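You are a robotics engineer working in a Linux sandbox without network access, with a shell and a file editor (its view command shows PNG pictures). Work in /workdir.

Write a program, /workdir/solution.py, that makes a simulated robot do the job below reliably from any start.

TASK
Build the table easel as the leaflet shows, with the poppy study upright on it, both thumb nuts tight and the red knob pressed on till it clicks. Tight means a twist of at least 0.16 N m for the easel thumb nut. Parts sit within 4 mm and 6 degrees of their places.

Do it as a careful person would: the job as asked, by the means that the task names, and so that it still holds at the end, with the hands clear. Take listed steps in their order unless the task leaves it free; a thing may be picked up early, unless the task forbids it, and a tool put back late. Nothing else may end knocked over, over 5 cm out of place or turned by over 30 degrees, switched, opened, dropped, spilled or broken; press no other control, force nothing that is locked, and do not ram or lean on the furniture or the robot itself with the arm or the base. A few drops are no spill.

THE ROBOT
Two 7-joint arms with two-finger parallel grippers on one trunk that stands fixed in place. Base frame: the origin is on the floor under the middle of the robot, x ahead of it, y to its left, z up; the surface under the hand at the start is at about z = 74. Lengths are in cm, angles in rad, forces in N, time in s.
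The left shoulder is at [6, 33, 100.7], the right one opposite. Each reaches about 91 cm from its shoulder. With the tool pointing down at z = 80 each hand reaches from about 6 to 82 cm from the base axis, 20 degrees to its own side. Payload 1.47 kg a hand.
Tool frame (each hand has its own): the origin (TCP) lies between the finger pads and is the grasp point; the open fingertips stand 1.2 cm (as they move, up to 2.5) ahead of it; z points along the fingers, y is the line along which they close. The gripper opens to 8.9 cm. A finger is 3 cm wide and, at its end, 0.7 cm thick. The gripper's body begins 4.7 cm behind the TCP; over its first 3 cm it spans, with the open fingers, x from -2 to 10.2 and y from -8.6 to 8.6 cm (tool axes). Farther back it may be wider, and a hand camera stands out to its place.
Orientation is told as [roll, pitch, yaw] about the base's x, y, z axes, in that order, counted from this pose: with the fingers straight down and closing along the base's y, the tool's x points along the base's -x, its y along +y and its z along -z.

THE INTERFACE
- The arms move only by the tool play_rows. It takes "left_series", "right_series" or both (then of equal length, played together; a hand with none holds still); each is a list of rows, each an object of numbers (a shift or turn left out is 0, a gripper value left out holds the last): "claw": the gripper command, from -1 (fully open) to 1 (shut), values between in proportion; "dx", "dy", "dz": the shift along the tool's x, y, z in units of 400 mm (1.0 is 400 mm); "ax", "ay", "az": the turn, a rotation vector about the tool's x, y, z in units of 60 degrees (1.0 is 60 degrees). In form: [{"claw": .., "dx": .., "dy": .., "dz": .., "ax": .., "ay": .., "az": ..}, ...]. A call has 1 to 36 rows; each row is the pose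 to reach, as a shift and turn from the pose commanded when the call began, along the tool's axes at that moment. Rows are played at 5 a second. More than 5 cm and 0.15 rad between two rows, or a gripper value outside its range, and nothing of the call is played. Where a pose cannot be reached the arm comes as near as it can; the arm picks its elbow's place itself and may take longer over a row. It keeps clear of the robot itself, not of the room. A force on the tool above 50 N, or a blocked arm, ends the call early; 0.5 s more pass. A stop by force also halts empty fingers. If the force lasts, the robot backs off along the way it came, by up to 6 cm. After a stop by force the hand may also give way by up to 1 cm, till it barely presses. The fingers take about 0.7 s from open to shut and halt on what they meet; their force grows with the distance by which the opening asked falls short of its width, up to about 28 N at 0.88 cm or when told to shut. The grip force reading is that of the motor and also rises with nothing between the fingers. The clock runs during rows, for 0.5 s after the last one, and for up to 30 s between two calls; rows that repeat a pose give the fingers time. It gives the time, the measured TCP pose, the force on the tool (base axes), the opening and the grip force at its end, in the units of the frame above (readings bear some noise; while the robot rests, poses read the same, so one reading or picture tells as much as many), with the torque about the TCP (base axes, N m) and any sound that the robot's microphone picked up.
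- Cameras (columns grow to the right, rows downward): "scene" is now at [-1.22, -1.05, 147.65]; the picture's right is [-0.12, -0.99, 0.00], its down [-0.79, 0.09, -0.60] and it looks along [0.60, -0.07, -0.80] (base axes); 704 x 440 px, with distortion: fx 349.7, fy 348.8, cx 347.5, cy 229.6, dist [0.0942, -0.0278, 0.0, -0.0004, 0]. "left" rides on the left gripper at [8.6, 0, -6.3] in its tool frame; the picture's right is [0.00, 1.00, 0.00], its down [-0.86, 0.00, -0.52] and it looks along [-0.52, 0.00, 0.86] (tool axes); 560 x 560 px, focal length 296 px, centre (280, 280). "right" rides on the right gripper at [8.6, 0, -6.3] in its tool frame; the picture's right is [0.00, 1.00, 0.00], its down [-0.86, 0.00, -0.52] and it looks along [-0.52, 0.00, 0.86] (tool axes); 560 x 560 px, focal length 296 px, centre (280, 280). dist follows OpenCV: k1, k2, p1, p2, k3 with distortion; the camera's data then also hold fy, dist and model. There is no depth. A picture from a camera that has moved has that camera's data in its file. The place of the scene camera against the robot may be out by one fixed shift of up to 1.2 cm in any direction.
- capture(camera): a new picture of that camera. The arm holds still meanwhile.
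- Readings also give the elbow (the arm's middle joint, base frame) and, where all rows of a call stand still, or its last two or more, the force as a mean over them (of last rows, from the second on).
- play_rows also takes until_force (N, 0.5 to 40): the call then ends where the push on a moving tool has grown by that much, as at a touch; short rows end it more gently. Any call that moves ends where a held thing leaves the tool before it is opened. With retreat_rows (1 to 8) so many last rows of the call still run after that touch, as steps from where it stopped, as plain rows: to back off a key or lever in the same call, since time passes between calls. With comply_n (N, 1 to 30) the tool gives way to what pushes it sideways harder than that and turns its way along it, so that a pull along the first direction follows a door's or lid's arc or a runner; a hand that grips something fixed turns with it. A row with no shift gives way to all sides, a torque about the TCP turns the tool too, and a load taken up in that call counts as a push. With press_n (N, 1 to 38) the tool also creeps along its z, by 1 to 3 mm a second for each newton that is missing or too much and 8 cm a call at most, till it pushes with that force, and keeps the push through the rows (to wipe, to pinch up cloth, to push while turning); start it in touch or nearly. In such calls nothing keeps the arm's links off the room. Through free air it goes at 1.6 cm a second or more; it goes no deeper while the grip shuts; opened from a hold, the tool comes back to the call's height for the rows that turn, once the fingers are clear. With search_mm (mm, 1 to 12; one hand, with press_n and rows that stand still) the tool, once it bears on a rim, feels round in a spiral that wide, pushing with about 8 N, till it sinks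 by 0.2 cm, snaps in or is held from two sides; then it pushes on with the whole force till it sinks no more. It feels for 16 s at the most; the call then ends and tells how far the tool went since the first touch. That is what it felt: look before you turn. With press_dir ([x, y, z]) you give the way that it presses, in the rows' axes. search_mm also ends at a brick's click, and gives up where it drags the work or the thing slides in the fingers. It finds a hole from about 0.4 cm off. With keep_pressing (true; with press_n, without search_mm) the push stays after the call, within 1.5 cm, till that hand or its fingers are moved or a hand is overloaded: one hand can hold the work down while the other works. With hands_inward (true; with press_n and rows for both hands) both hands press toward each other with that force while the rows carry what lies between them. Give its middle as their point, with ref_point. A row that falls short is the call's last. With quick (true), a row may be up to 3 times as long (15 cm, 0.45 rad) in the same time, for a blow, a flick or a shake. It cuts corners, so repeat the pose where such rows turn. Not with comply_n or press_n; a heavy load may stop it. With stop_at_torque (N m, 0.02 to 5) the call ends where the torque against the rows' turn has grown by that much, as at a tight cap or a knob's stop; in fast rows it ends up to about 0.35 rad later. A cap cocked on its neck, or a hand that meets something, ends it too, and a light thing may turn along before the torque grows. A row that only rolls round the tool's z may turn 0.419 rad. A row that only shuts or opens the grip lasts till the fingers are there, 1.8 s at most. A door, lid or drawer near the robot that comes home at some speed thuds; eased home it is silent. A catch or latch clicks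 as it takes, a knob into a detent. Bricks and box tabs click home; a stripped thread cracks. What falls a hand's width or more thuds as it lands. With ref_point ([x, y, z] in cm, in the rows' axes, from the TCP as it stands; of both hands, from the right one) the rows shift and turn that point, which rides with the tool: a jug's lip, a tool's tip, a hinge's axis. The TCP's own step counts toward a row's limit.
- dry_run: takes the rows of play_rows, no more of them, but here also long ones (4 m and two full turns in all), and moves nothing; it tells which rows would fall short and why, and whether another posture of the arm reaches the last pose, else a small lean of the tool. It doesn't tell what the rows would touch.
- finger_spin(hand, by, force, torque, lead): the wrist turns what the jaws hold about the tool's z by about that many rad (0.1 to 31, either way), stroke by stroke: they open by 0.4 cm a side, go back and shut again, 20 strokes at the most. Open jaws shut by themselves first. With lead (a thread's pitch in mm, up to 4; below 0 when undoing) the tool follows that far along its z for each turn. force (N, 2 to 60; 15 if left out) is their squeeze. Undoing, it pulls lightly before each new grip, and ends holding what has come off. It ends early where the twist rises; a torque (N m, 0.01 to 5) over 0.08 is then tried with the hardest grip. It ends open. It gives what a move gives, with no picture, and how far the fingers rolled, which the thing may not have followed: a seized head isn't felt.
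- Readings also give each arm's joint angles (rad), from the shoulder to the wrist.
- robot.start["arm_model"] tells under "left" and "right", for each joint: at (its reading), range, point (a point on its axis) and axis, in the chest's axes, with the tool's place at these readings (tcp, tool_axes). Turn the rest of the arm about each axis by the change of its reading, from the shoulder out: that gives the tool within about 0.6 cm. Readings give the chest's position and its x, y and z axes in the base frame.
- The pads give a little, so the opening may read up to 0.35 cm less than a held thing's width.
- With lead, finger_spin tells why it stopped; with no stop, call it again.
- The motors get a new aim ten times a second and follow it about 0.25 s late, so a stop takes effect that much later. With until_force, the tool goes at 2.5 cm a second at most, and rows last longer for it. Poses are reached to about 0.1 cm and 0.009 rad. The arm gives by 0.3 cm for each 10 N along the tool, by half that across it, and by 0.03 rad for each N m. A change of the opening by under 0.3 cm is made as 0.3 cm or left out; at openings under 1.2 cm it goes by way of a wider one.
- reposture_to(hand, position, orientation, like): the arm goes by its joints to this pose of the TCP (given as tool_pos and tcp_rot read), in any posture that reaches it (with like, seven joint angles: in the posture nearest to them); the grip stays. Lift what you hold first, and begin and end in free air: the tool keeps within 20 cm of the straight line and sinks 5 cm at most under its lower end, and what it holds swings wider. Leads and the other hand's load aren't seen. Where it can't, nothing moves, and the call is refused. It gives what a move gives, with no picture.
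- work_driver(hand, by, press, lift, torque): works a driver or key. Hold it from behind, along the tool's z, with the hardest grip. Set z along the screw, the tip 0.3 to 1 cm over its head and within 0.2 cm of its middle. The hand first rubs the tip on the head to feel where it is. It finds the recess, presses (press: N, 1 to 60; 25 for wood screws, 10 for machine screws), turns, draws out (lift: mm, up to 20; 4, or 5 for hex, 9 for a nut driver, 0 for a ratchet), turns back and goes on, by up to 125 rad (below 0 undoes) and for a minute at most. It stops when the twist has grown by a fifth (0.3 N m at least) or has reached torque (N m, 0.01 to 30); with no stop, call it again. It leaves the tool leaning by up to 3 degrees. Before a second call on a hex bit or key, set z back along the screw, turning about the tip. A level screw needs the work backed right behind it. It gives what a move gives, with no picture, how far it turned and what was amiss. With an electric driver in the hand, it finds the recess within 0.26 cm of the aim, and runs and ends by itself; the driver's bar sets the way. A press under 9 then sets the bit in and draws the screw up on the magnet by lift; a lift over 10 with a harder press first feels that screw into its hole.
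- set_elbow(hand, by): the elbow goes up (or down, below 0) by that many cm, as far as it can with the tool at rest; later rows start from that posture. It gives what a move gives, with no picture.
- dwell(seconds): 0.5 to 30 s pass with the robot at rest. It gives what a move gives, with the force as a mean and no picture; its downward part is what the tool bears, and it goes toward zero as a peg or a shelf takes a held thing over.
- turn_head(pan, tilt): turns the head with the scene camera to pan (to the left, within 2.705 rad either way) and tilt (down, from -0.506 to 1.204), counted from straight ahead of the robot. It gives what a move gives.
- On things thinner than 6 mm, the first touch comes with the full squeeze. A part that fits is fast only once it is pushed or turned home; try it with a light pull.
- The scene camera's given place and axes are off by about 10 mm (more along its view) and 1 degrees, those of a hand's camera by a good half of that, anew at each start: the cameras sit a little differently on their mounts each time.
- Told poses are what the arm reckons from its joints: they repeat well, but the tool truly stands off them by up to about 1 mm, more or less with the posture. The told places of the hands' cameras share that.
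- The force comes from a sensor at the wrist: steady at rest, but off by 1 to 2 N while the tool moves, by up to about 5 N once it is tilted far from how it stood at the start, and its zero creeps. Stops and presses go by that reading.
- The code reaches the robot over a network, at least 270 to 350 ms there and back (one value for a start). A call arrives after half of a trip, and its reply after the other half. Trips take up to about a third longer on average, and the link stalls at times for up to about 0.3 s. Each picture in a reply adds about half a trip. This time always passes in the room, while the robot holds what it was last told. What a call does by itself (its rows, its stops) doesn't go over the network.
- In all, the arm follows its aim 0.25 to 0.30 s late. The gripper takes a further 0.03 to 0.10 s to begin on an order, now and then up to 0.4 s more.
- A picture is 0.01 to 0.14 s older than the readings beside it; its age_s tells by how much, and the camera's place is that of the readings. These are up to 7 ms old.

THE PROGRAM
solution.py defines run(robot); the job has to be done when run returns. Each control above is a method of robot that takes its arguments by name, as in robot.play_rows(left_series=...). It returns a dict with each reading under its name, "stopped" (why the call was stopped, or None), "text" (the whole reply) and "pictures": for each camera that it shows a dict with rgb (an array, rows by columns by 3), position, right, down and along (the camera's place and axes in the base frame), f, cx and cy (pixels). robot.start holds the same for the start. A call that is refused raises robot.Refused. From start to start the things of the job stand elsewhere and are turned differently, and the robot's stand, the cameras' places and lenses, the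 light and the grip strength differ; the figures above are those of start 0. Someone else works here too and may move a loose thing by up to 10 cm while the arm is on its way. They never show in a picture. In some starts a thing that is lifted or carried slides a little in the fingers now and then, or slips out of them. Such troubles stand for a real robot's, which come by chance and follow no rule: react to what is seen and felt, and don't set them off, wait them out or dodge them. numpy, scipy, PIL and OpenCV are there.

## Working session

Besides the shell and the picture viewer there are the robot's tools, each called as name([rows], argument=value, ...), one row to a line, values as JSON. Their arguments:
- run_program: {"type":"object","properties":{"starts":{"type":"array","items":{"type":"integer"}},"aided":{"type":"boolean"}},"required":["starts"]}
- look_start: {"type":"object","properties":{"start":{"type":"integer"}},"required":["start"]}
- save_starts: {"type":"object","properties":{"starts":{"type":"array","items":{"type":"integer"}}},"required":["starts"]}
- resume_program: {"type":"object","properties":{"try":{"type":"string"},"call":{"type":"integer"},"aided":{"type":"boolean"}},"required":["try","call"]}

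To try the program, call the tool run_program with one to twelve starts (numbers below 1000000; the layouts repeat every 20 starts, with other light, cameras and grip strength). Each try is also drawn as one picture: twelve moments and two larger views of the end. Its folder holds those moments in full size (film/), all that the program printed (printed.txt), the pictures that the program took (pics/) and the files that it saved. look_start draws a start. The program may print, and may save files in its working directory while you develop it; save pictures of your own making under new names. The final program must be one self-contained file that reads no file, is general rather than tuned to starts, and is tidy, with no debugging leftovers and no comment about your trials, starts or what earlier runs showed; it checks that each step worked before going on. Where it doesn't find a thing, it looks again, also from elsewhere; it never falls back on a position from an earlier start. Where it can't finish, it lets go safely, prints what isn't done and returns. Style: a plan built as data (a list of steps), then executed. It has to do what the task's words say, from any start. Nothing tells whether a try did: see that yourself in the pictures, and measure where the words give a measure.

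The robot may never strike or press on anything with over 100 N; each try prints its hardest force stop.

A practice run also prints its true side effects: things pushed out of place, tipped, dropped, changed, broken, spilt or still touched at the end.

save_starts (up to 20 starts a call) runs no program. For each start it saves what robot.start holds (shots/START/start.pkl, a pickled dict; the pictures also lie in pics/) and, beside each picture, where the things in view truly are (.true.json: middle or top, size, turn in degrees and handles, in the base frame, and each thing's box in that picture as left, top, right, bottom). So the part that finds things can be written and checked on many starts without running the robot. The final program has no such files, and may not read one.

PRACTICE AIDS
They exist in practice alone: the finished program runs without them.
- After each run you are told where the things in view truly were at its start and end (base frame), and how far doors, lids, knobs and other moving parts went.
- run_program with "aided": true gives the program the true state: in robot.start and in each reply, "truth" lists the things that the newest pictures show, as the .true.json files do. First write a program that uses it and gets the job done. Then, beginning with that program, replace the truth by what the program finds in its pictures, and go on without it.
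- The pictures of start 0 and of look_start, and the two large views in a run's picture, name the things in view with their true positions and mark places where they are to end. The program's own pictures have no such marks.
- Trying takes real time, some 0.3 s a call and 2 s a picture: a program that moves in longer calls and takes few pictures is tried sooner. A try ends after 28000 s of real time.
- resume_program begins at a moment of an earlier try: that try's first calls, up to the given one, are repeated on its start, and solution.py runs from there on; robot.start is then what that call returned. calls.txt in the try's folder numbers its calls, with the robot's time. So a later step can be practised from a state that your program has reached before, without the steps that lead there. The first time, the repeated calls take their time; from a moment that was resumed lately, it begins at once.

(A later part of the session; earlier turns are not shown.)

View /workdir/v/m.png

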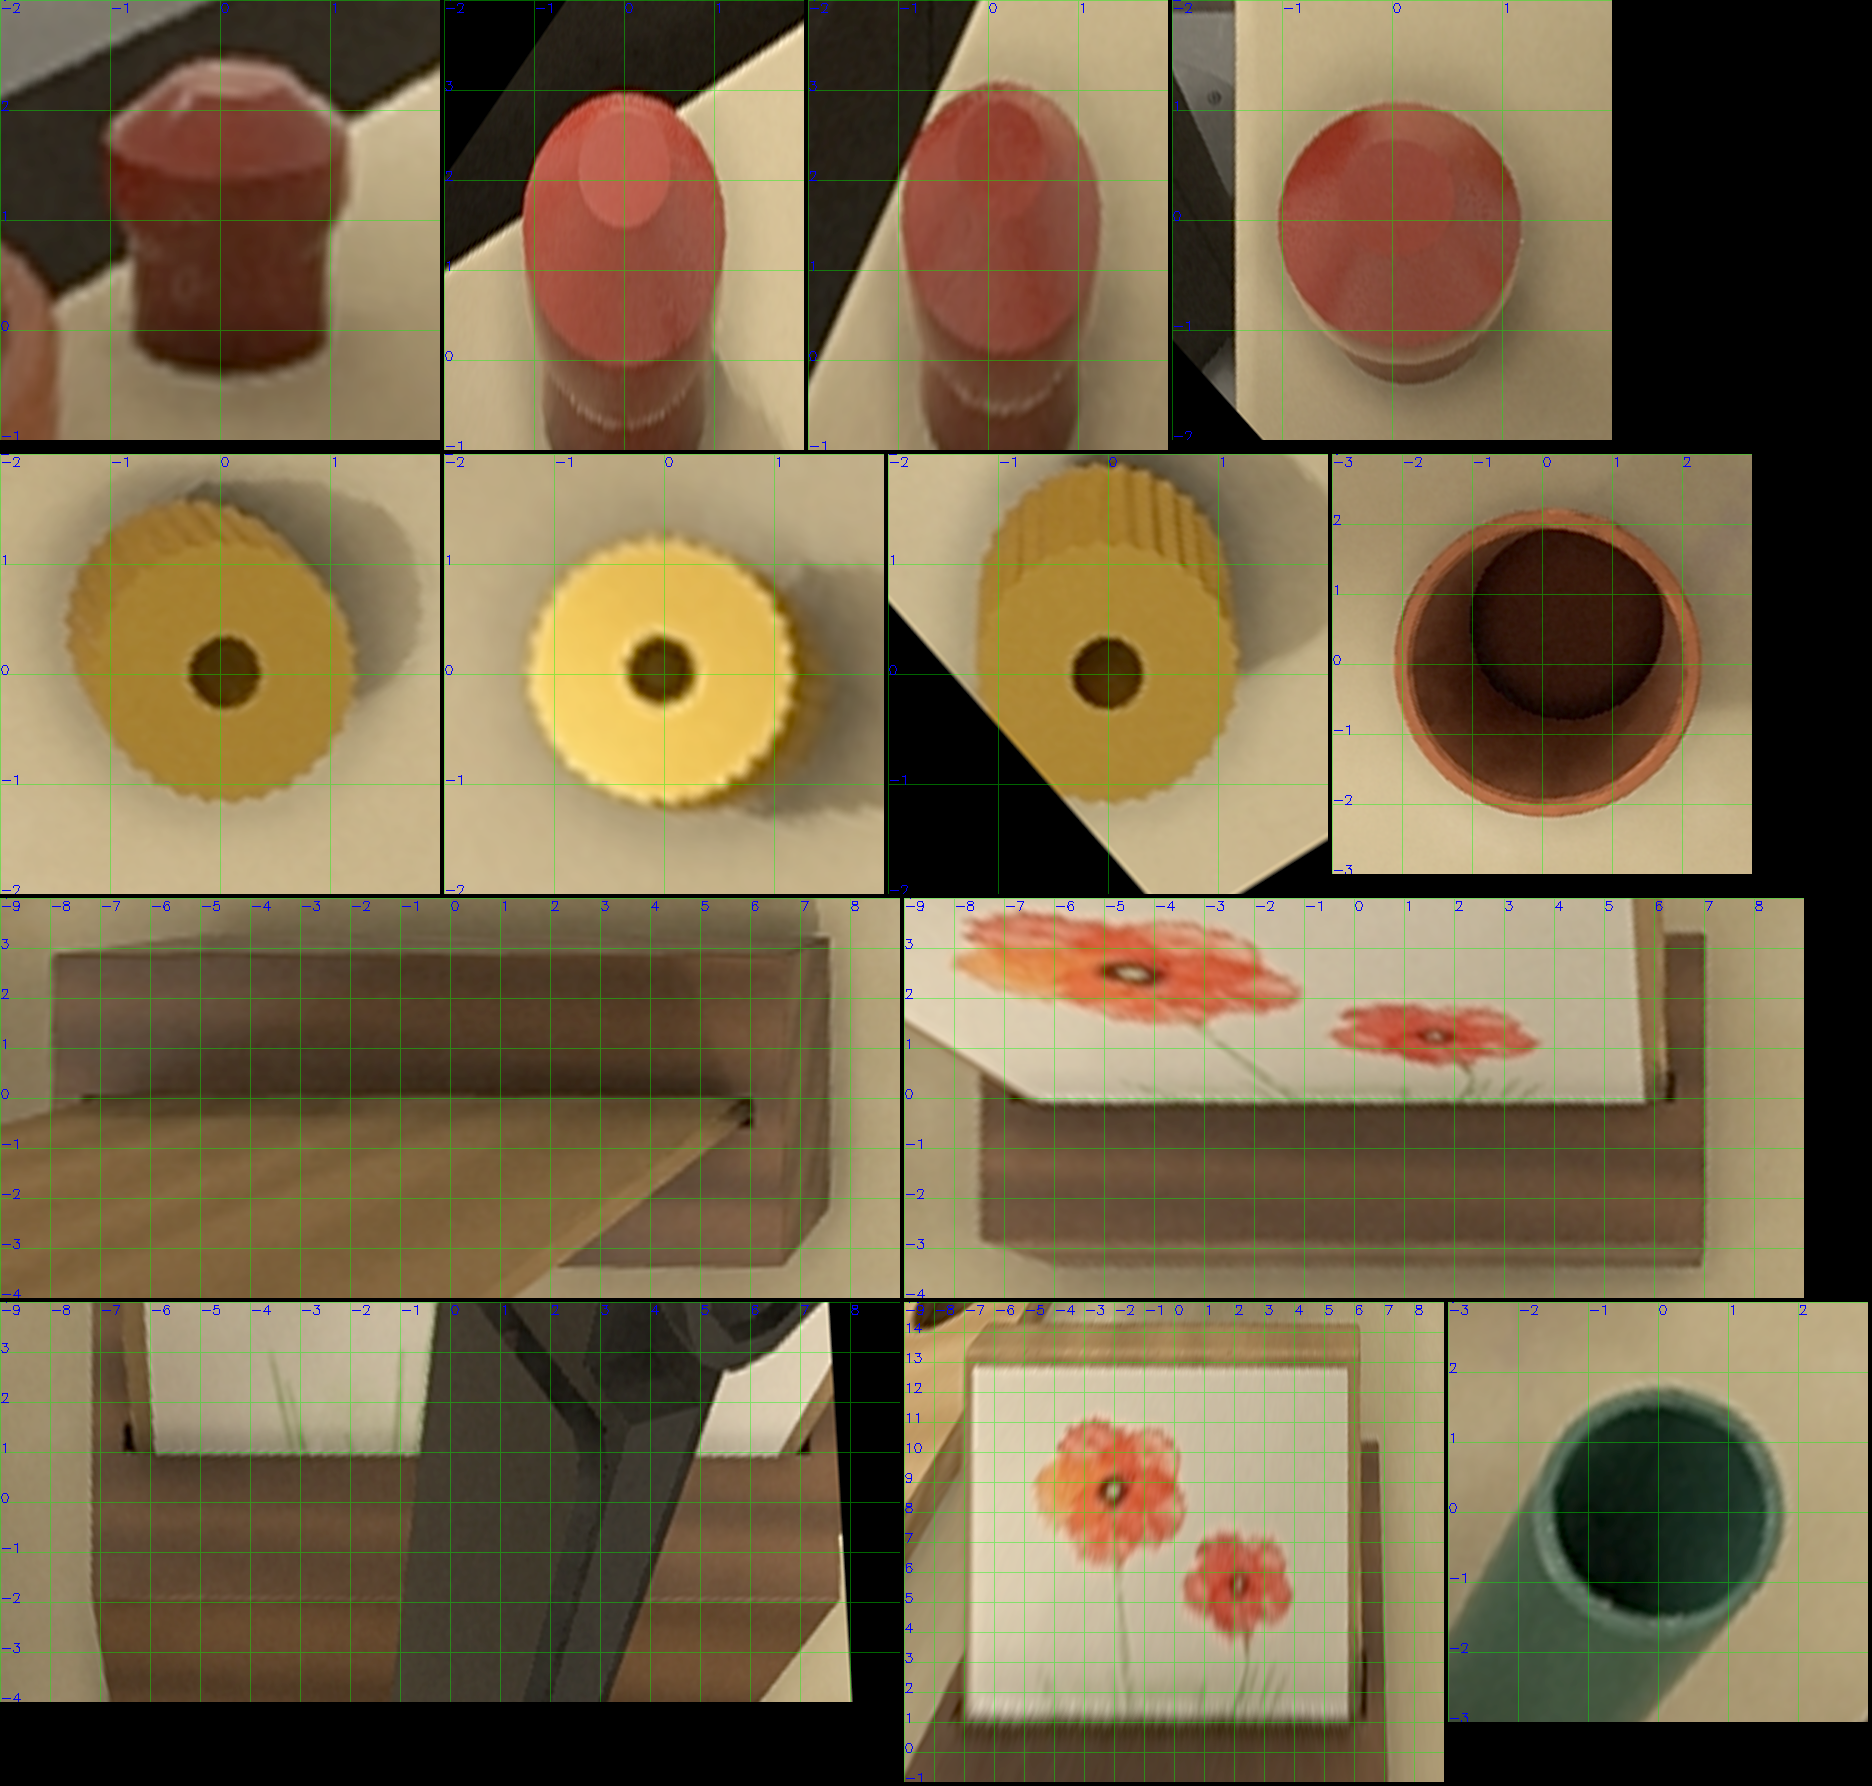

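```bash
cd /workdir && python3 -c "
from geo import *
np.set_printoptions(precision=3,suppress=True,linewidth=200)
s=load(12)
for k in ('left','right'):
    m=s['arm_model'][k]
    for kk,v in m.items(): print(k,kk,np.array(v).tolist())
print({k:v for k,v in s.items() if k not in('pictures','arm_model','text')})
"; sed -n 1,12p runs/005_start13/calls.txt | cut -c1-200
cat > t6.py <<'E'
from dev import *
ims=[]
for s in range(20):
    p=load(s)['pictures']['scene']
    X,Y=np.meshgrid(np.arange(50,-90,-1/3.5),np.arange(115,5,-1/3.5)); X,Y=Y,X
    d=np.stack([X,Y,np.full_like(X,74)],-1)-p['position']
    c=np.stack([d@np.array(p[k]) for k in('right','down','along')],-1).reshape(-1,3)
    x=c[:,0]/c[:,2];y=c[:,1]/c[:,2];r2=x*x+y*y;k=p['dist'];f=1+k[0]*r2+k[1]*r2**2+k[4]*r2**3
    u=(p['f']*x*f+p['cx']).reshape(X.shape).astype('f4');v=(p['fy']*y*f+p['cy']).reshape(X.shape).astype('f4')
    im=cv2.remap(p['rgb'][:,:,::-1],u,v,cv2.INTER_CUBIC); im=(255*(im/255.)**.75).astype('u1')
    for g in range(20,120,20): cv2.line(im,(0,int((115-g)*3.5)),(8,int((115-g)*3.5)),(255,0,0),1); cv2.putText(im,str(g),(8,int((115-g)*3.5)+4),0,.35,(255,0,0))
    for g in range(-80,50,20): cv2.line(im,(int((50-g)*3.5),0),(int((50-g)*3.5),8),(255,0,0),1); cv2.putText(im,str(g),(int((50-g)*3.5)-8,18),0,.35,(255,0,0))
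    a,b=[(int((50-y)*3.5),int((115-x)*3.5)) for x,y in((54+11.5,-6+8),(54-11.5,-6-8))]; cv2.rectangle(im,a,b,(0,255,0),1)
    ims.append(im)
tile(ims,'v/m.png',2000,labels=range(20))
E
python3 t6.py
```

```text
left at [0.7552, 0.03089, 0.074, 1.72316, -0.00227, 1.38771, -2.31186]
left range [[-3.05433, 3.05433], [-2.02458, 2.05949], [-3.05433, 3.05433], [-0.05236, 3.15905], [-3.05433, 3.05433], [-1.65806, 3.10669], [-3.05433, 3.05433]]
left point [[6.0, 33.0, 0.0], [6.0, 33.0, 0.0], [6.66, 32.38, 29.29], [10.2, 28.51, 29.12], [33.91, 2.64, 30.51], [33.91, 2.64, 30.51], [39.04, -2.96, 20.81]]
left axis [[0.0, 0.0, -1.0], [0.6854, 0.7282, 0.0], [-0.0224, 0.0211, -0.9995], [0.7373, 0.6755, -0.0023], [-0.6639, 0.7253, 0.182], [0.7376, 0.6752, -0.0001], [0.0001, 0.0001, 1.0]]
left slides [False, False, False, False, False, False, False]
left tcp [39.04, -2.97, 5.83]
left tool_axes [[-1.0, -0.0001, 0.0001], [-0.0001, 1.0, -0.0001], [-0.0001, -0.0001, -1.0]]
right at [-1.39993, -0.4674, 0.82519, 2.14641, 0.34697, 1.33867, 2.42758]
right range [[-3.05433, 3.05433], [-2.02458, 2.05949], [-3.05433, 3.05433], [-0.05236, 3.15905], [-3.05433, 3.05433], [-1.65806, 3.10669], [-3.05433, 3.05433]]
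right point [[6.0, -33.0, 0.0], [6.0, -33.0, 0.0], [3.75, -19.99, 26.16], [8.1, -22.47, 27.76], [36.28, -43.41, 27.0], [36.28, -43.41, 27.0], [42.02, -48.39, 17.3]]
right axis [[0.0, 0.0, 1.0], [0.9854, 0.1701, 0.0], [-0.0767, 0.4441, 0.8927], [0.557, 0.7617, -0.3311], [0.7355, -0.6375, -0.2294], [0.655, 0.7556, -0.0001], [0.0003, -0.0005, -1.0]]
right slides [False, False, False, False, False, False, False]
right tcp [42.03, -48.39, 2.32]
right tool_axes [[-1.0, 0.0002, -0.0003], [0.0002, 1.0, -0.0005], [0.0003, -0.0005, -1.0]]
{'stopped': None, 'time_s': 0.0, 'left_tool_pos': [39.03, -2.94, 106.53], 'left_tcp_rot': [0.0, 0.0, 0.0], 'left_contact_force': [0.0, 0.0, 0.0], 'left_torque': [0.0, 0.0, 0.0], 'left_opening': 8.88, 'left_gripper_force': 0.1, 'left_joint angles': [0.756, 0.031, 0.073, 1.723, -0.002, 1.388, -2.313], 'left_elbow': [10.2, 28.5, 129.8], 'right_tool_pos': [42.04, -48.38, 103.02], 'right_tcp_rot': [0.0, 0.0, 0.0], 'right_contact_force': [0.0, 0.0, 0.0], 'right_torque': [0.0, 0.0, 0.0], 'right_opening': 8.88, 'right_gripper_force': 0.1, 'right_joint angles': [-1.4, -0.468, 0.826, 2.147, 0.347, 1.339, 2.428], 'right_elbow': [8.09, -22.5, 128.5], 'chest position': [-0.01, -0.01, 100.69], 'chest axes': [[1.0, 0.0004, 0.0], [-0.0004, 1.0, 0.0], [0.0, 0.0, 1.0]], 'head pan, tilt': [-0.262, 1.063]}
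1 1.7 s reposture_to
2 4.4 s reposture_to
3 4.7 s capture
4 7.4 s play_rows
5 7.8 s capture
6 8.3 s capture
7 11.3 s reposture_to
8 11.7 s capture
9 14.4 s play_rows
10 14.7 s capture
11 17.6 s play_rows
12 17.9 s capture
```

View /workdir/v/m.png

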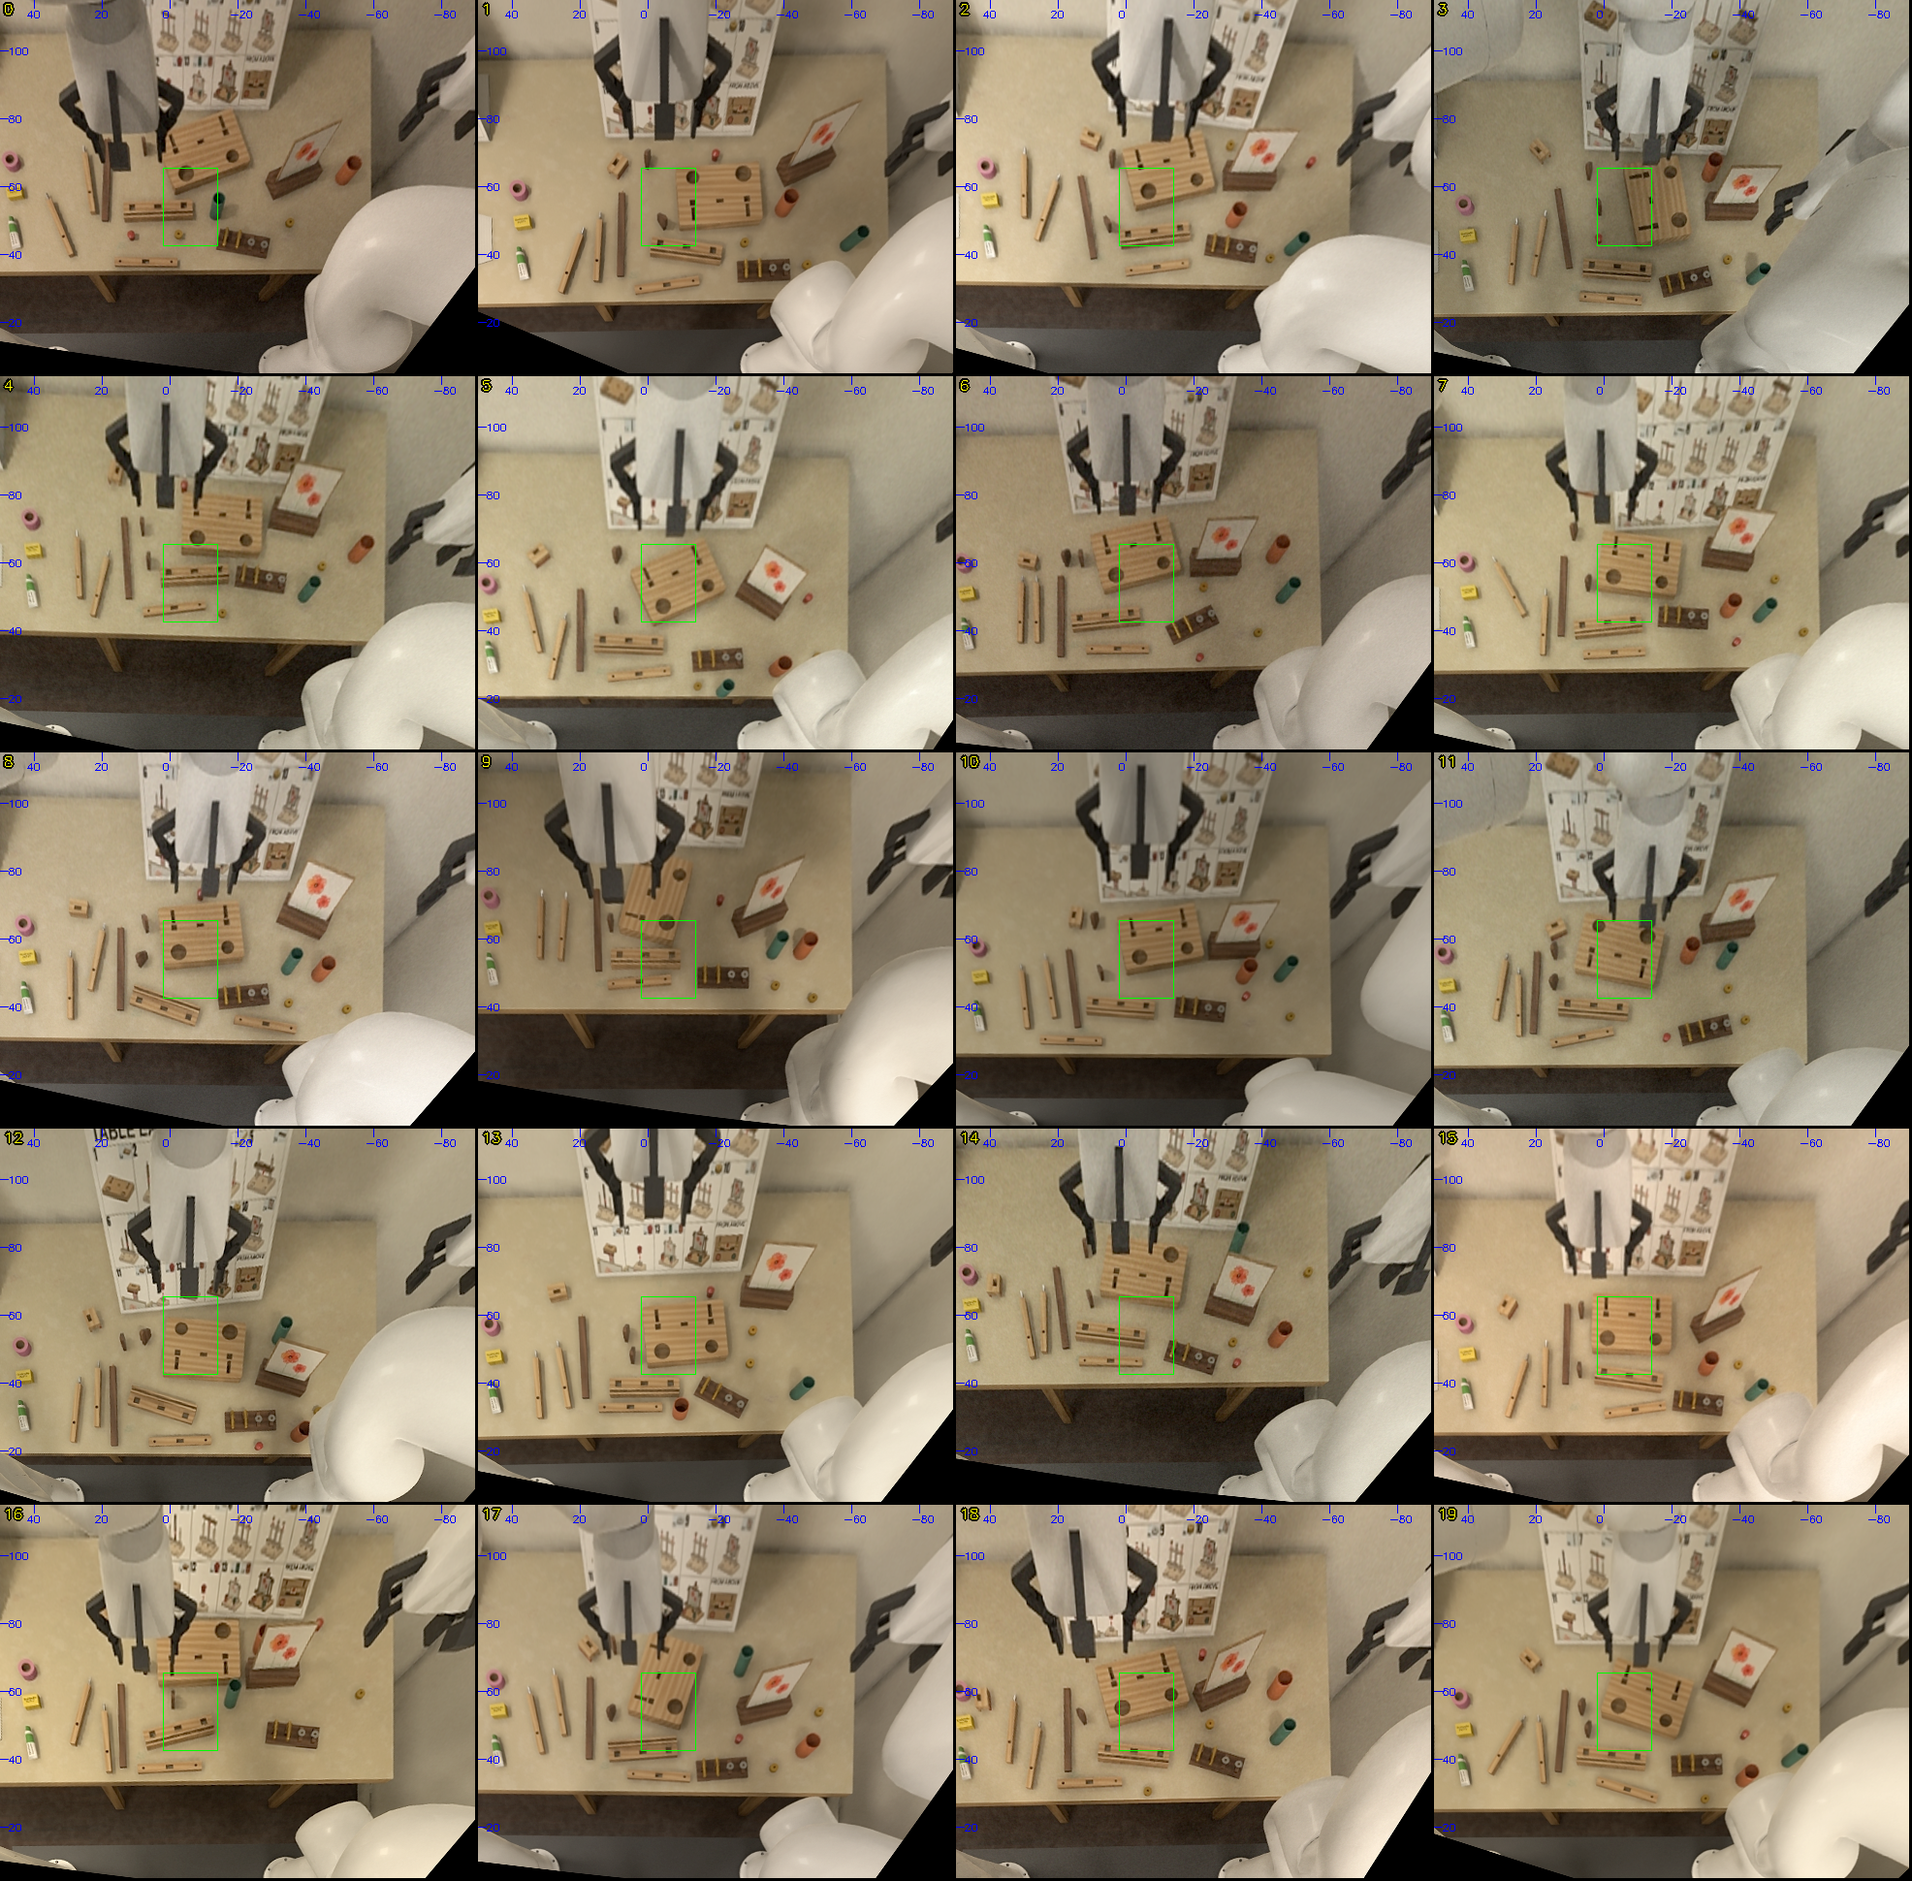

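```bash
cd /workdir && cat > src/e_arm.py <<'E'
# ---------------------------------------------------------------------------- the arms

class Trouble(Exception):
    """A step did not go as planned."""


class Linkage:
    """The kinematics of one arm, for many postures at once."""
    WRISTS = ((0.0, 1.3), (1.5, 1.0), (-1.5, 1.0), (0.0, -0.7))
    NATURAL = np.array([0.0, 0.0, 0.5, 0.0, 0.12, 0.0, 0.0])
    LEVER = 25.0

    def __init__(self, start, side):
        model = start["arm_model"][side]
        chest = pose(start["chest position"], Rotation.from_matrix(
            np.transpose(start["chest axes"])).as_matrix())
        self.zero = np.array(model["at"], float)
        self.points = moved(chest, model["point"])
        self.axes = unit(model["axis"]) @ chest[:3, :3].T
        self.tool = chest @ pose(model["tcp"], Rotation.from_matrix(
            np.transpose(model["tool_axes"])).as_matrix())
        self.shoulder = self.points[0]
        self.low, self.high = np.transpose(model["range"]) + [[0.1], [-0.1]]
        self.low[3], self.high[3] = 0.35, 2.4
        self.screws = np.zeros((7, 4, 4))
        self.screws[:, :3, :3] = np.cross(np.eye(3), self.axes[:, None])
        self.screws[:, :3, 3] = np.cross(self.points, self.axes)

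    def forward(self, q):
        """Tool poses, and each joint's point and axis."""
        angle = (q - self.zero)[..., None, None]
        steps = (np.eye(4) + np.sin(angle) * self.screws
                 + (1 - np.cos(angle)) * (self.screws @ self.screws))
        for k in range(1, 7):
            steps[:, k] = steps[:, k - 1] @ steps[:, k]
        turned = steps[..., :3, :3]
        return (steps[:, 6] @ self.tool, (turned @ self.points[..., None])[..., 0]
                + steps[..., :3, 3], (turned @ self.axes[..., None])[..., 0])

    def strain(self, q):
        """How awkward the postures are, and the slope of that."""
        over = np.maximum(q - self.high + 0.4, 0) + np.minimum(q - self.low - 0.4, 0)
        flat = np.maximum(0.45 - abs(q[:, 5]), 0)
        slope = 2 * self.NATURAL * q + 8 * over
        slope[:, 5] -= 8 * flat * np.sign(q[:, 5])
        return (self.NATURAL * q ** 2 + 4 * over ** 2).sum(1) + 4 * flat ** 2, slope

    def follow(self, q, goals, rounds=8, relax=0.0):
        """Postures near q that reach the goals, and whether they do."""
        for k in range(rounds + 1):
            T, points, axes = self.forward(q)
            error = np.hstack([(goals[:, :3, 3] - T[:, :3, 3]) / self.LEVER, Rotation.from_matrix(
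                goals[:, :3, :3] @ T[:, :3, :3].transpose(0, 2, 1)).as_rotvec()])
            if k == rounds:
                return q, np.linalg.norm(error, axis=1) < 0.004
            J = np.concatenate([np.cross(axes, T[:, None, :3, 3] - points) / self.LEVER, axes], 2)
            drift = -relax * self.strain(q)[1] * (k < rounds - 4)
            error -= (drift[:, None] @ J)[:, 0]
            step = drift + (J @ np.linalg.solve(J.transpose(0, 2, 1) @ J + 5e-4 * np.eye(6),
                                                error[..., None]))[..., 0]
            q = q + step / np.maximum(abs(step).max(1, keepdims=True) / 0.45, 1)
            if relax and k < rounds // 3:
                q[:, 6] = wrapped(q[:, 6])
                q[:, :6] = np.clip(q[:, :6], self.low[:6], self.high[:6])
            else:
                q = np.clip(q, self.low, self.high)

    def solve(self, goals):
        """Easy postures for the goals: the goals' indices and the postures."""
        wrist = goals[:, :3, 3] - 22 * goals[:, :3, 2] - self.shoulder
        index = np.repeat(np.flatnonzero(np.linalg.norm(wrist, axis=1) < 74), len(self.WRISTS))
        q = np.tile([0, 0.1, 0, 1.5, 0, 0, 0], (len(index), 1))
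        if not len(index):
            return index, q
        q[:, 0] = np.arctan2(wrist[index, 1], wrist[index, 0]) * np.sign(self.axes[0, 2])
        q[:, 4:6] = np.tile(self.WRISTS, (len(index) // len(self.WRISTS), 1))
        T, _, axes = self.forward(q)
        now, wanted = T[:, :3, 0], goals[index, :3, 0]
        q[:, 6] = np.arctan2((np.cross(now, wanted) * axes[:, 6]).sum(1), (now * wanted).sum(1))
        q, reached = self.follow(q, goals[index], 30, relax=0.15)
        return index[reached], q[reached]

    def links(self, q):
        """Four boxes for each posture: upper arm, two parts of the forearm, wrist."""
        T, p, axes = self.forward(q)
        back = T[:, :3, 2]
        elbow_end = p[:, 3] + 0.45 * (p[:, 4] - p[:, 3])
        a = np.stack([p[:, 1], p[:, 3], elbow_end, p[:, 5]], 1)
        b = np.stack([p[:, 3], elbow_end, p[:, 5], T[:, :3, 3] - 24.7 * back], 1)
        along = unit(b - a)
        across = unit(np.cross(axes[:, [3, 3, 3, 5]], along))
        half = np.zeros(a.shape) + [[6.5, 8.5, 6.0], [6.0, 8.5, 5.0], [5.0, 5.5, 3.5], [4.6, 6.0, 4.2]]
        half[..., 2] += np.linalg.norm(b - a, axis=2) / 2
        return Boxes((a + b) / 2, np.stack([across, np.cross(along, across), along], 3), half)


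class Arm:
    """One arm with its gripper and camera."""

    def __init__(self, robot, side):
        self.robot, self.side = robot, side
        self.linkage = Linkage(robot.start, side)
        self.mount = Guess(cm=0.5, rad=0.01)
        self.load = None
        self.read(robot.start)
        self.aim = self.tool

    def read(self, reply):
        self.reply = reply
        value = {key[len(self.side) + 1:]: v for key, v in reply.items() if key.startswith(self.side)}
        self.tool = pose(value["tool_pos"],
                         Rotation.from_euler("xyz", value["tcp_rot"]).as_matrix() @ DOWN)
        self.joints = np.array(value["joint angles"], float)
        self.opening = float(value["opening"])
        self.force = np.array(value["contact_force"], float)
        self.torque = np.array(value["torque"], float)

    def command(self, name, **arguments):
        try:
            self.read(getattr(self.robot, name)(**arguments))
        except self.robot.Refused as refusal:
            raise Trouble(f"{name} was refused: {refusal}") from None

    def play(self, poses, opening=None, **options):
        """Plays the poses as rows; tells whether the last one was reached."""
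        for first in range(0, len(poses), 36):
            rows = []
            for T in poses[first:first + 36]:
                twist = to_twist(inv(self.aim) @ T) / np.repeat([40, PI / 3], 3)
                rows.append(dict(zip(("dx", "dy", "dz", "ax", "ay", "az"), map(float, twist))))
                if opening is not None:
                    rows[-1]["claw"] = float(np.clip(1 - 2 * opening / WIDE_OPEN, -1, 1))
            self.command("play_rows", **{f"{self.side}_series": rows}, **options)
            distance, angle = gap(T, self.tool)
            if self.reply["stopped"] or distance > 0.6 or angle > 0.04:
                self.aim = self.tool
                return False
            self.aim = T
        return True

    def path(self, *goals, step=3.0, start=None):
        poses = [self.aim if start is None else start]
        for goal in goals:
            distance, angle = gap(poses[-1], goal)
            n = int(max(distance / step, angle / 0.11, 1e-6)) + 1
            poses += between(poses[-1], goal, np.arange(1, n + 1) / n)
        return poses[1:]

    def move(self, *goals, step=3.0, opening=None, **options):
        return self.play(self.path(*goals, step=step), opening, **options)

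    def set_fingers(self, opening):
        self.play([self.aim], opening)

    def swing(self, goal, q):
        angles = Rotation.from_matrix(goal[:3, :3] @ DOWN).as_euler("xyz")
        self.command("reposture_to", hand=self.side, position=goal[:3, 3].tolist(),
                     orientation=angles.tolist(), like=q.tolist())
        self.aim = goal
        if self.reply["stopped"] or gap(goal, self.tool)[0] > 1.0:
            self.aim = self.tool
            raise Trouble(f"the {self.side} arm was stopped on its way")

    def boxes(self):
        return self.linkage.links(self.joints[None]) + hand_boxes(self.opening).at(self.tool)

    def capture(self):
        picture = self.robot.capture(camera=self.side)["pictures"][self.side]
        axes = np.column_stack([picture[key] for key in ("right", "down", "along")])
        camera = pose(picture["position"], Rotation.from_matrix(axes).as_matrix())
        self.tool = camera @ inv(CAMERA)
        return View(picture, [camera, Guess(cm=0.1, rad=0.003), self.mount],
                    hand_boxes(self.opening)[:-3].grown(0.12).at(self.tool))


E
cat > src/c_hand.py <<'E'
# ---------------------------------------------------------------------------- the gripper

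DOWN = np.diag([-1.0, 1.0, -1.0])
CAMERA = shift(8.62, 0, -6.28) @ turn(Y, -0.5439) @ turn(Z, PI / 2)
WIDE_OPEN = 8.9


def finger_reach(opening):
    """How far the fingertips stand ahead of the TCP; they swing on 5.5 cm links."""
    return np.sqrt(5.5 ** 2 - (opening / 2 - 0.904) ** 2) - 2.954


def hand_boxes(opening):
    """The gripper in its tool frame: fingertips, pads, knuckles, body, and last the camera."""
    tip, pad = finger_reach(opening), opening / 2
    fingers = [((-wide, side * pad, tip - root), (wide, side * (pad + thick), tip - end))
               for wide, thick, root, end in ((1.35, 0.65, 0.3, 0), (1.6, 0.65, 1.3, 0.3),
                                              (1.6, 1.25, 3.7, 1.3), (1.3, 2.2, 5.0, 3.7))
               for side in (-1, 1)]
    links = 6 + 0.3 * opening
    return Boxes.of(*fingers, ((-1.3, -links, -9.5), (1.3, -pad, tip - 5)),
                    ((-1.3, pad, -9.5), (1.3, links, tip - 5)),
                    ((-2.1, -4, -7.7), (2.1, 4, -4.7)), ((-3.8, -5, -15), (3.8, 5, -7.7)),
                    ((-5.8, -3, -11.7), (-3.3, 3, -8)), ((-4.2, -4.2, -29), (4.2, 4.2, -15)),
                    ((3.5, -0.7, -12.5), (6.5, 0.7, -9.3)), ((6.5, -0.7, -10.5), (8.5, 0.7, -7.8)),
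                    ((7.5, -1.5, -9.4), (11.0, 1.5, -5.8)))


E
python3 - <<'E'
from dev import *
exec(source('abcde'))
print(CAMERA)
s=load(12)
for side in('left','right'):
    L=Linkage(s,side)
    T,p,a=L.forward(np.array([s[side+'_joint angles']])); print(T[0,:3,3],s[side+'_tool_pos'],p[0,3],s[side+'_elbow'])
    G=np.array([pose((x,y,z),DOWN)@turn(Z,yaw)@turn(Y,l) for x in(25,45,65) for y in(-10,10) for z in(80,110) for yaw in np.arange(8)*PI/4 for l in(-.5,0,.5,1.3)])
    t=time.time(); i,q=L.solve(G); print(len(G),len(set(i)),len(i),time.time()-t)
    t=time.time(); B=L.links(q); print(time.time()-t)
    G=np.array([pose((50,0,78),DOWN)@turn(Z,yaw) for yaw in np.arange(24)*PI/12]); i,q=L.solve(G); c=L.strain(q)[0]
    for k in range(0,24):
        m=np.flatnonzero(i==k)
        if not len(m): print(k,'none'); continue
        j=m[c[m].argmin()]
        if c[j]>0.05 or k%6==0: print(k,q[j],c[j].round(2),len(m))
# told camera against told tool
import re
for f in sorted(glob.glob('runs/005_start13/pics/*_left.png'))[:4]:
    p=loadpic(f); print({k:v for k,v in p.items() if k!='rgb'})
E
```

```text
[[ 0.    -0.856 -0.517  8.62 ]
 [ 1.     0.     0.     0.   ]
 [ 0.    -0.517  0.856 -6.28 ]
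 [ 0.     0.     0.     1.   ]]
[ 39.032  -2.96  106.519] [39.03, -2.94, 106.53] [ 10.181  28.502 129.809] [10.2, 28.5, 129.8]
384 261 797 0.12599849700927734
0.0015492439270019531
0 [ 0.644  0.521  0.     1.907 -0.     0.714 -2.498] 0.0 4
1 [ 0.404  0.537  0.259  1.904 -0.199  0.726 -2.626] 0.06 4
2 [ 0.112  0.613  0.586  1.888 -0.469  0.781 -2.711] 0.3 4
3 [ 1.151  0.603 -0.558  1.89   0.444  0.774  2.704] 0.27 4
6 [ 0.644  0.521 -0.     1.907 -0.     0.714  2.214] 0.0 4
12 [ 0.644  0.521  0.     1.907 -0.     0.714  0.644] 0.0 4
18 [ 0.644  0.521  0.     1.907 -0.     0.714 -0.927] 0.0 4
[ 42.028 -48.351 102.984] [42.04, -48.38, 103.02] [  8.099 -22.457 128.443] [8.09, -22.5, 128.5]
384 261 796 0.13263654708862305
0.0016326904296875
0 [ 0.643  0.52   0.     1.908  0.     0.714 -2.498] 0.0 4
6 [ 0.643  0.52  -0.     1.908  0.     0.714 -0.927] 0.0 4
12 [0.643 0.52  0.    1.907 0.    0.714 0.644] 0.0 4
18 [ 0.643  0.52  -0.     1.908  0.     0.714  2.214] 0.0 4
21 [ 1.151  0.603 -0.558  1.891  0.444  0.773  2.705] 0.27 4
22 [ 0.111  0.612  0.586  1.889 -0.468  0.78  -2.711] 0.3 4
23 [ 0.404  0.537  0.259  1.904 -0.198  0.725 -2.626] 0.06 4
{'position': array([ 37.59,  -1.04, 115.15]), 'right': array([0.001, 1.   , 0.001]), 'down': array([ 0.855, -0.002,  0.519]), 'along': array([ 0.519,  0.   , -0.855]), 'f': 296.3, 'cx': 280.0, 'cy': 280.0, 'age_s': 0.041}
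{'position': array([ 36.32,   4.93, 102.35]), 'right': array([0.001, 1.   , 0.001]), 'down': array([ 0.855, -0.001,  0.519]), 'along': array([ 0.519,  0.   , -0.855]), 'f': 296.3, 'cx': 280.0, 'cy': 280.0, 'age_s': 0.02}
{'position': array([ 44.95,  -3.68, 102.35]), 'right': array([-1.   ,  0.004, -0.001]), 'down': array([0.003, 0.855, 0.519]), 'along': array([ 0.003,  0.519, -0.855]), 'f': 296.3, 'cx': 280.0, 'cy': 280.0, 'age_s': 0.034}
{'position': array([ 44.95,  -3.68, 102.35]), 'right': array([-1.   ,  0.004, -0.001]), 'down': array([0.003, 0.855, 0.519]), 'along': array([ 0.003,  0.519, -0.855]), 'f': 296.3, 'cx': 280.0, 'cy': 280.0, 'age_s': 0.027}
```

```bash
cd /workdir && cat > logger.py <<'E'
import pickle, time, os
class Logged:
    """development only: records every call"""
    def __init__(s, robot):
        s.r = robot; s.start = robot.start; s.Refused = robot.Refused; s.n = 0; s.t = robot.start.get("time_s", 0); s.t0 = time.time()
        s.f = open("log.pkl", "wb"); s.put("start", {}, robot.start)
    def put(s, name, k, o):
        if isinstance(o, dict):
            o = dict(o); o["pictures"] = {c: {a: b for a, b in p.items() if a != "rgb"} for c, p in (o.get("pictures") or {}).items()}
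        pickle.dump((s.n, name, k, o), s.f); s.f.flush()
    def __getattr__(s, name):
        f = getattr(s.r, name)
        def g(**k):
            s.n += 1
            try: o = f(**k)
            except s.Refused as e:
                s.put(name, k, str(e)); raise
            s.t = o.get("time_s", s.t); s.put(name, k, o); return o
        return g
E
cat > x1.py <<'E'
def at_camera(x, y, z, yaw, lean):
    T = pose((0,0,0), DOWN) @ turn(Z, yaw) @ turn(Y, lean)
    return shift(*(np.array([x, y, z]) - (T @ CAMERA)[:3, 3])) @ T
def run(robot):
    robot = Logged(robot)
    print(os.getcwd(), os.path.exists('/workdir/dev.py'), os.listdir('.'))
    L, R = Arm(robot, "left"), Arm(robot, "right")
    def go(A, T, shot=True):
        i, q = A.linkage.solve(T[None])
        if not len(i): print("no ik", T[:3,3]); return
        c = A.linkage.strain(q)[0] + 0.05 * abs(q - A.joints).sum(1)
        try: A.swing(T, q[c.argmin()])
        except Trouble as e: print(e); return
        told = A.tool
        if shot:
            A.capture(); print(A.side, robot.t, q[c.argmin()].round(2), A.joints, to_twist(inv(T) @ told).round(3), to_twist(inv(told) @ A.tool).round(4))
    tr = robot.start["truth"]; tr = tr if isinstance(tr, list) else tr["things"]
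    bx, by, _ = [t for t in tr if t["name"] == "easel base"][0]["centre"]
    go(L, at_camera(31, 14, 116, 0, 0.25))
    go(L, at_camera(44, 14, 116, PI / 2, 0.25))
    go(L, at_camera(60, 14, 116, PI, 0.544))
    go(L, at_camera(bx - 4, by, 104, PI, 0.544))
    go(L, at_camera(bx - 12, by + 14, 102, -1.0, 0.0))
    if bx < 60:
        L.move(L.aim @ shift(0.01))
        for d in ([0.1,0,0],[0.05,0,0],[0.03,0,0],[-0.03,0,0],[-0.05,0,0],[0,0.05,0],[0,-0.05,0],[0,0,0.6],[0,0,-0.6],[0,0,0]):
            before = L.tool; L.move(L.aim @ shift(*d)); print(d, to_twist(inv(before) @ L.tool).round(3), to_twist(inv(L.aim) @ L.tool).round(3), L.force, robot.t)
        print(robot.dry_run(left_series=[{"dz": 0.1}, {"dz": 0.2}, {"dx": -2.0}]))
    go(L, at_camera(30, 45, 112, 0, 0), False)
    go(R, at_camera(31, -30, 116, 0, 0.25))
    go(R, at_camera(44, -30, 116, -PI / 2, 0.25))
    go(R, at_camera(60, -30, 116, PI, 0.544))
    go(R, at_camera(bx - 4, by, 104, PI, 0.544))
    go(R, at_camera(bx - 18, by - 6, 104, 0.4, 0.0))
    print("wall", time.time() - robot.t0, robot.t)
E
python3 -c "
from dev import *
open('solution.py','w').write(source('abcde')+open('logger.py').read()+open('x1.py').read())"
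```

```text
(no output)
```

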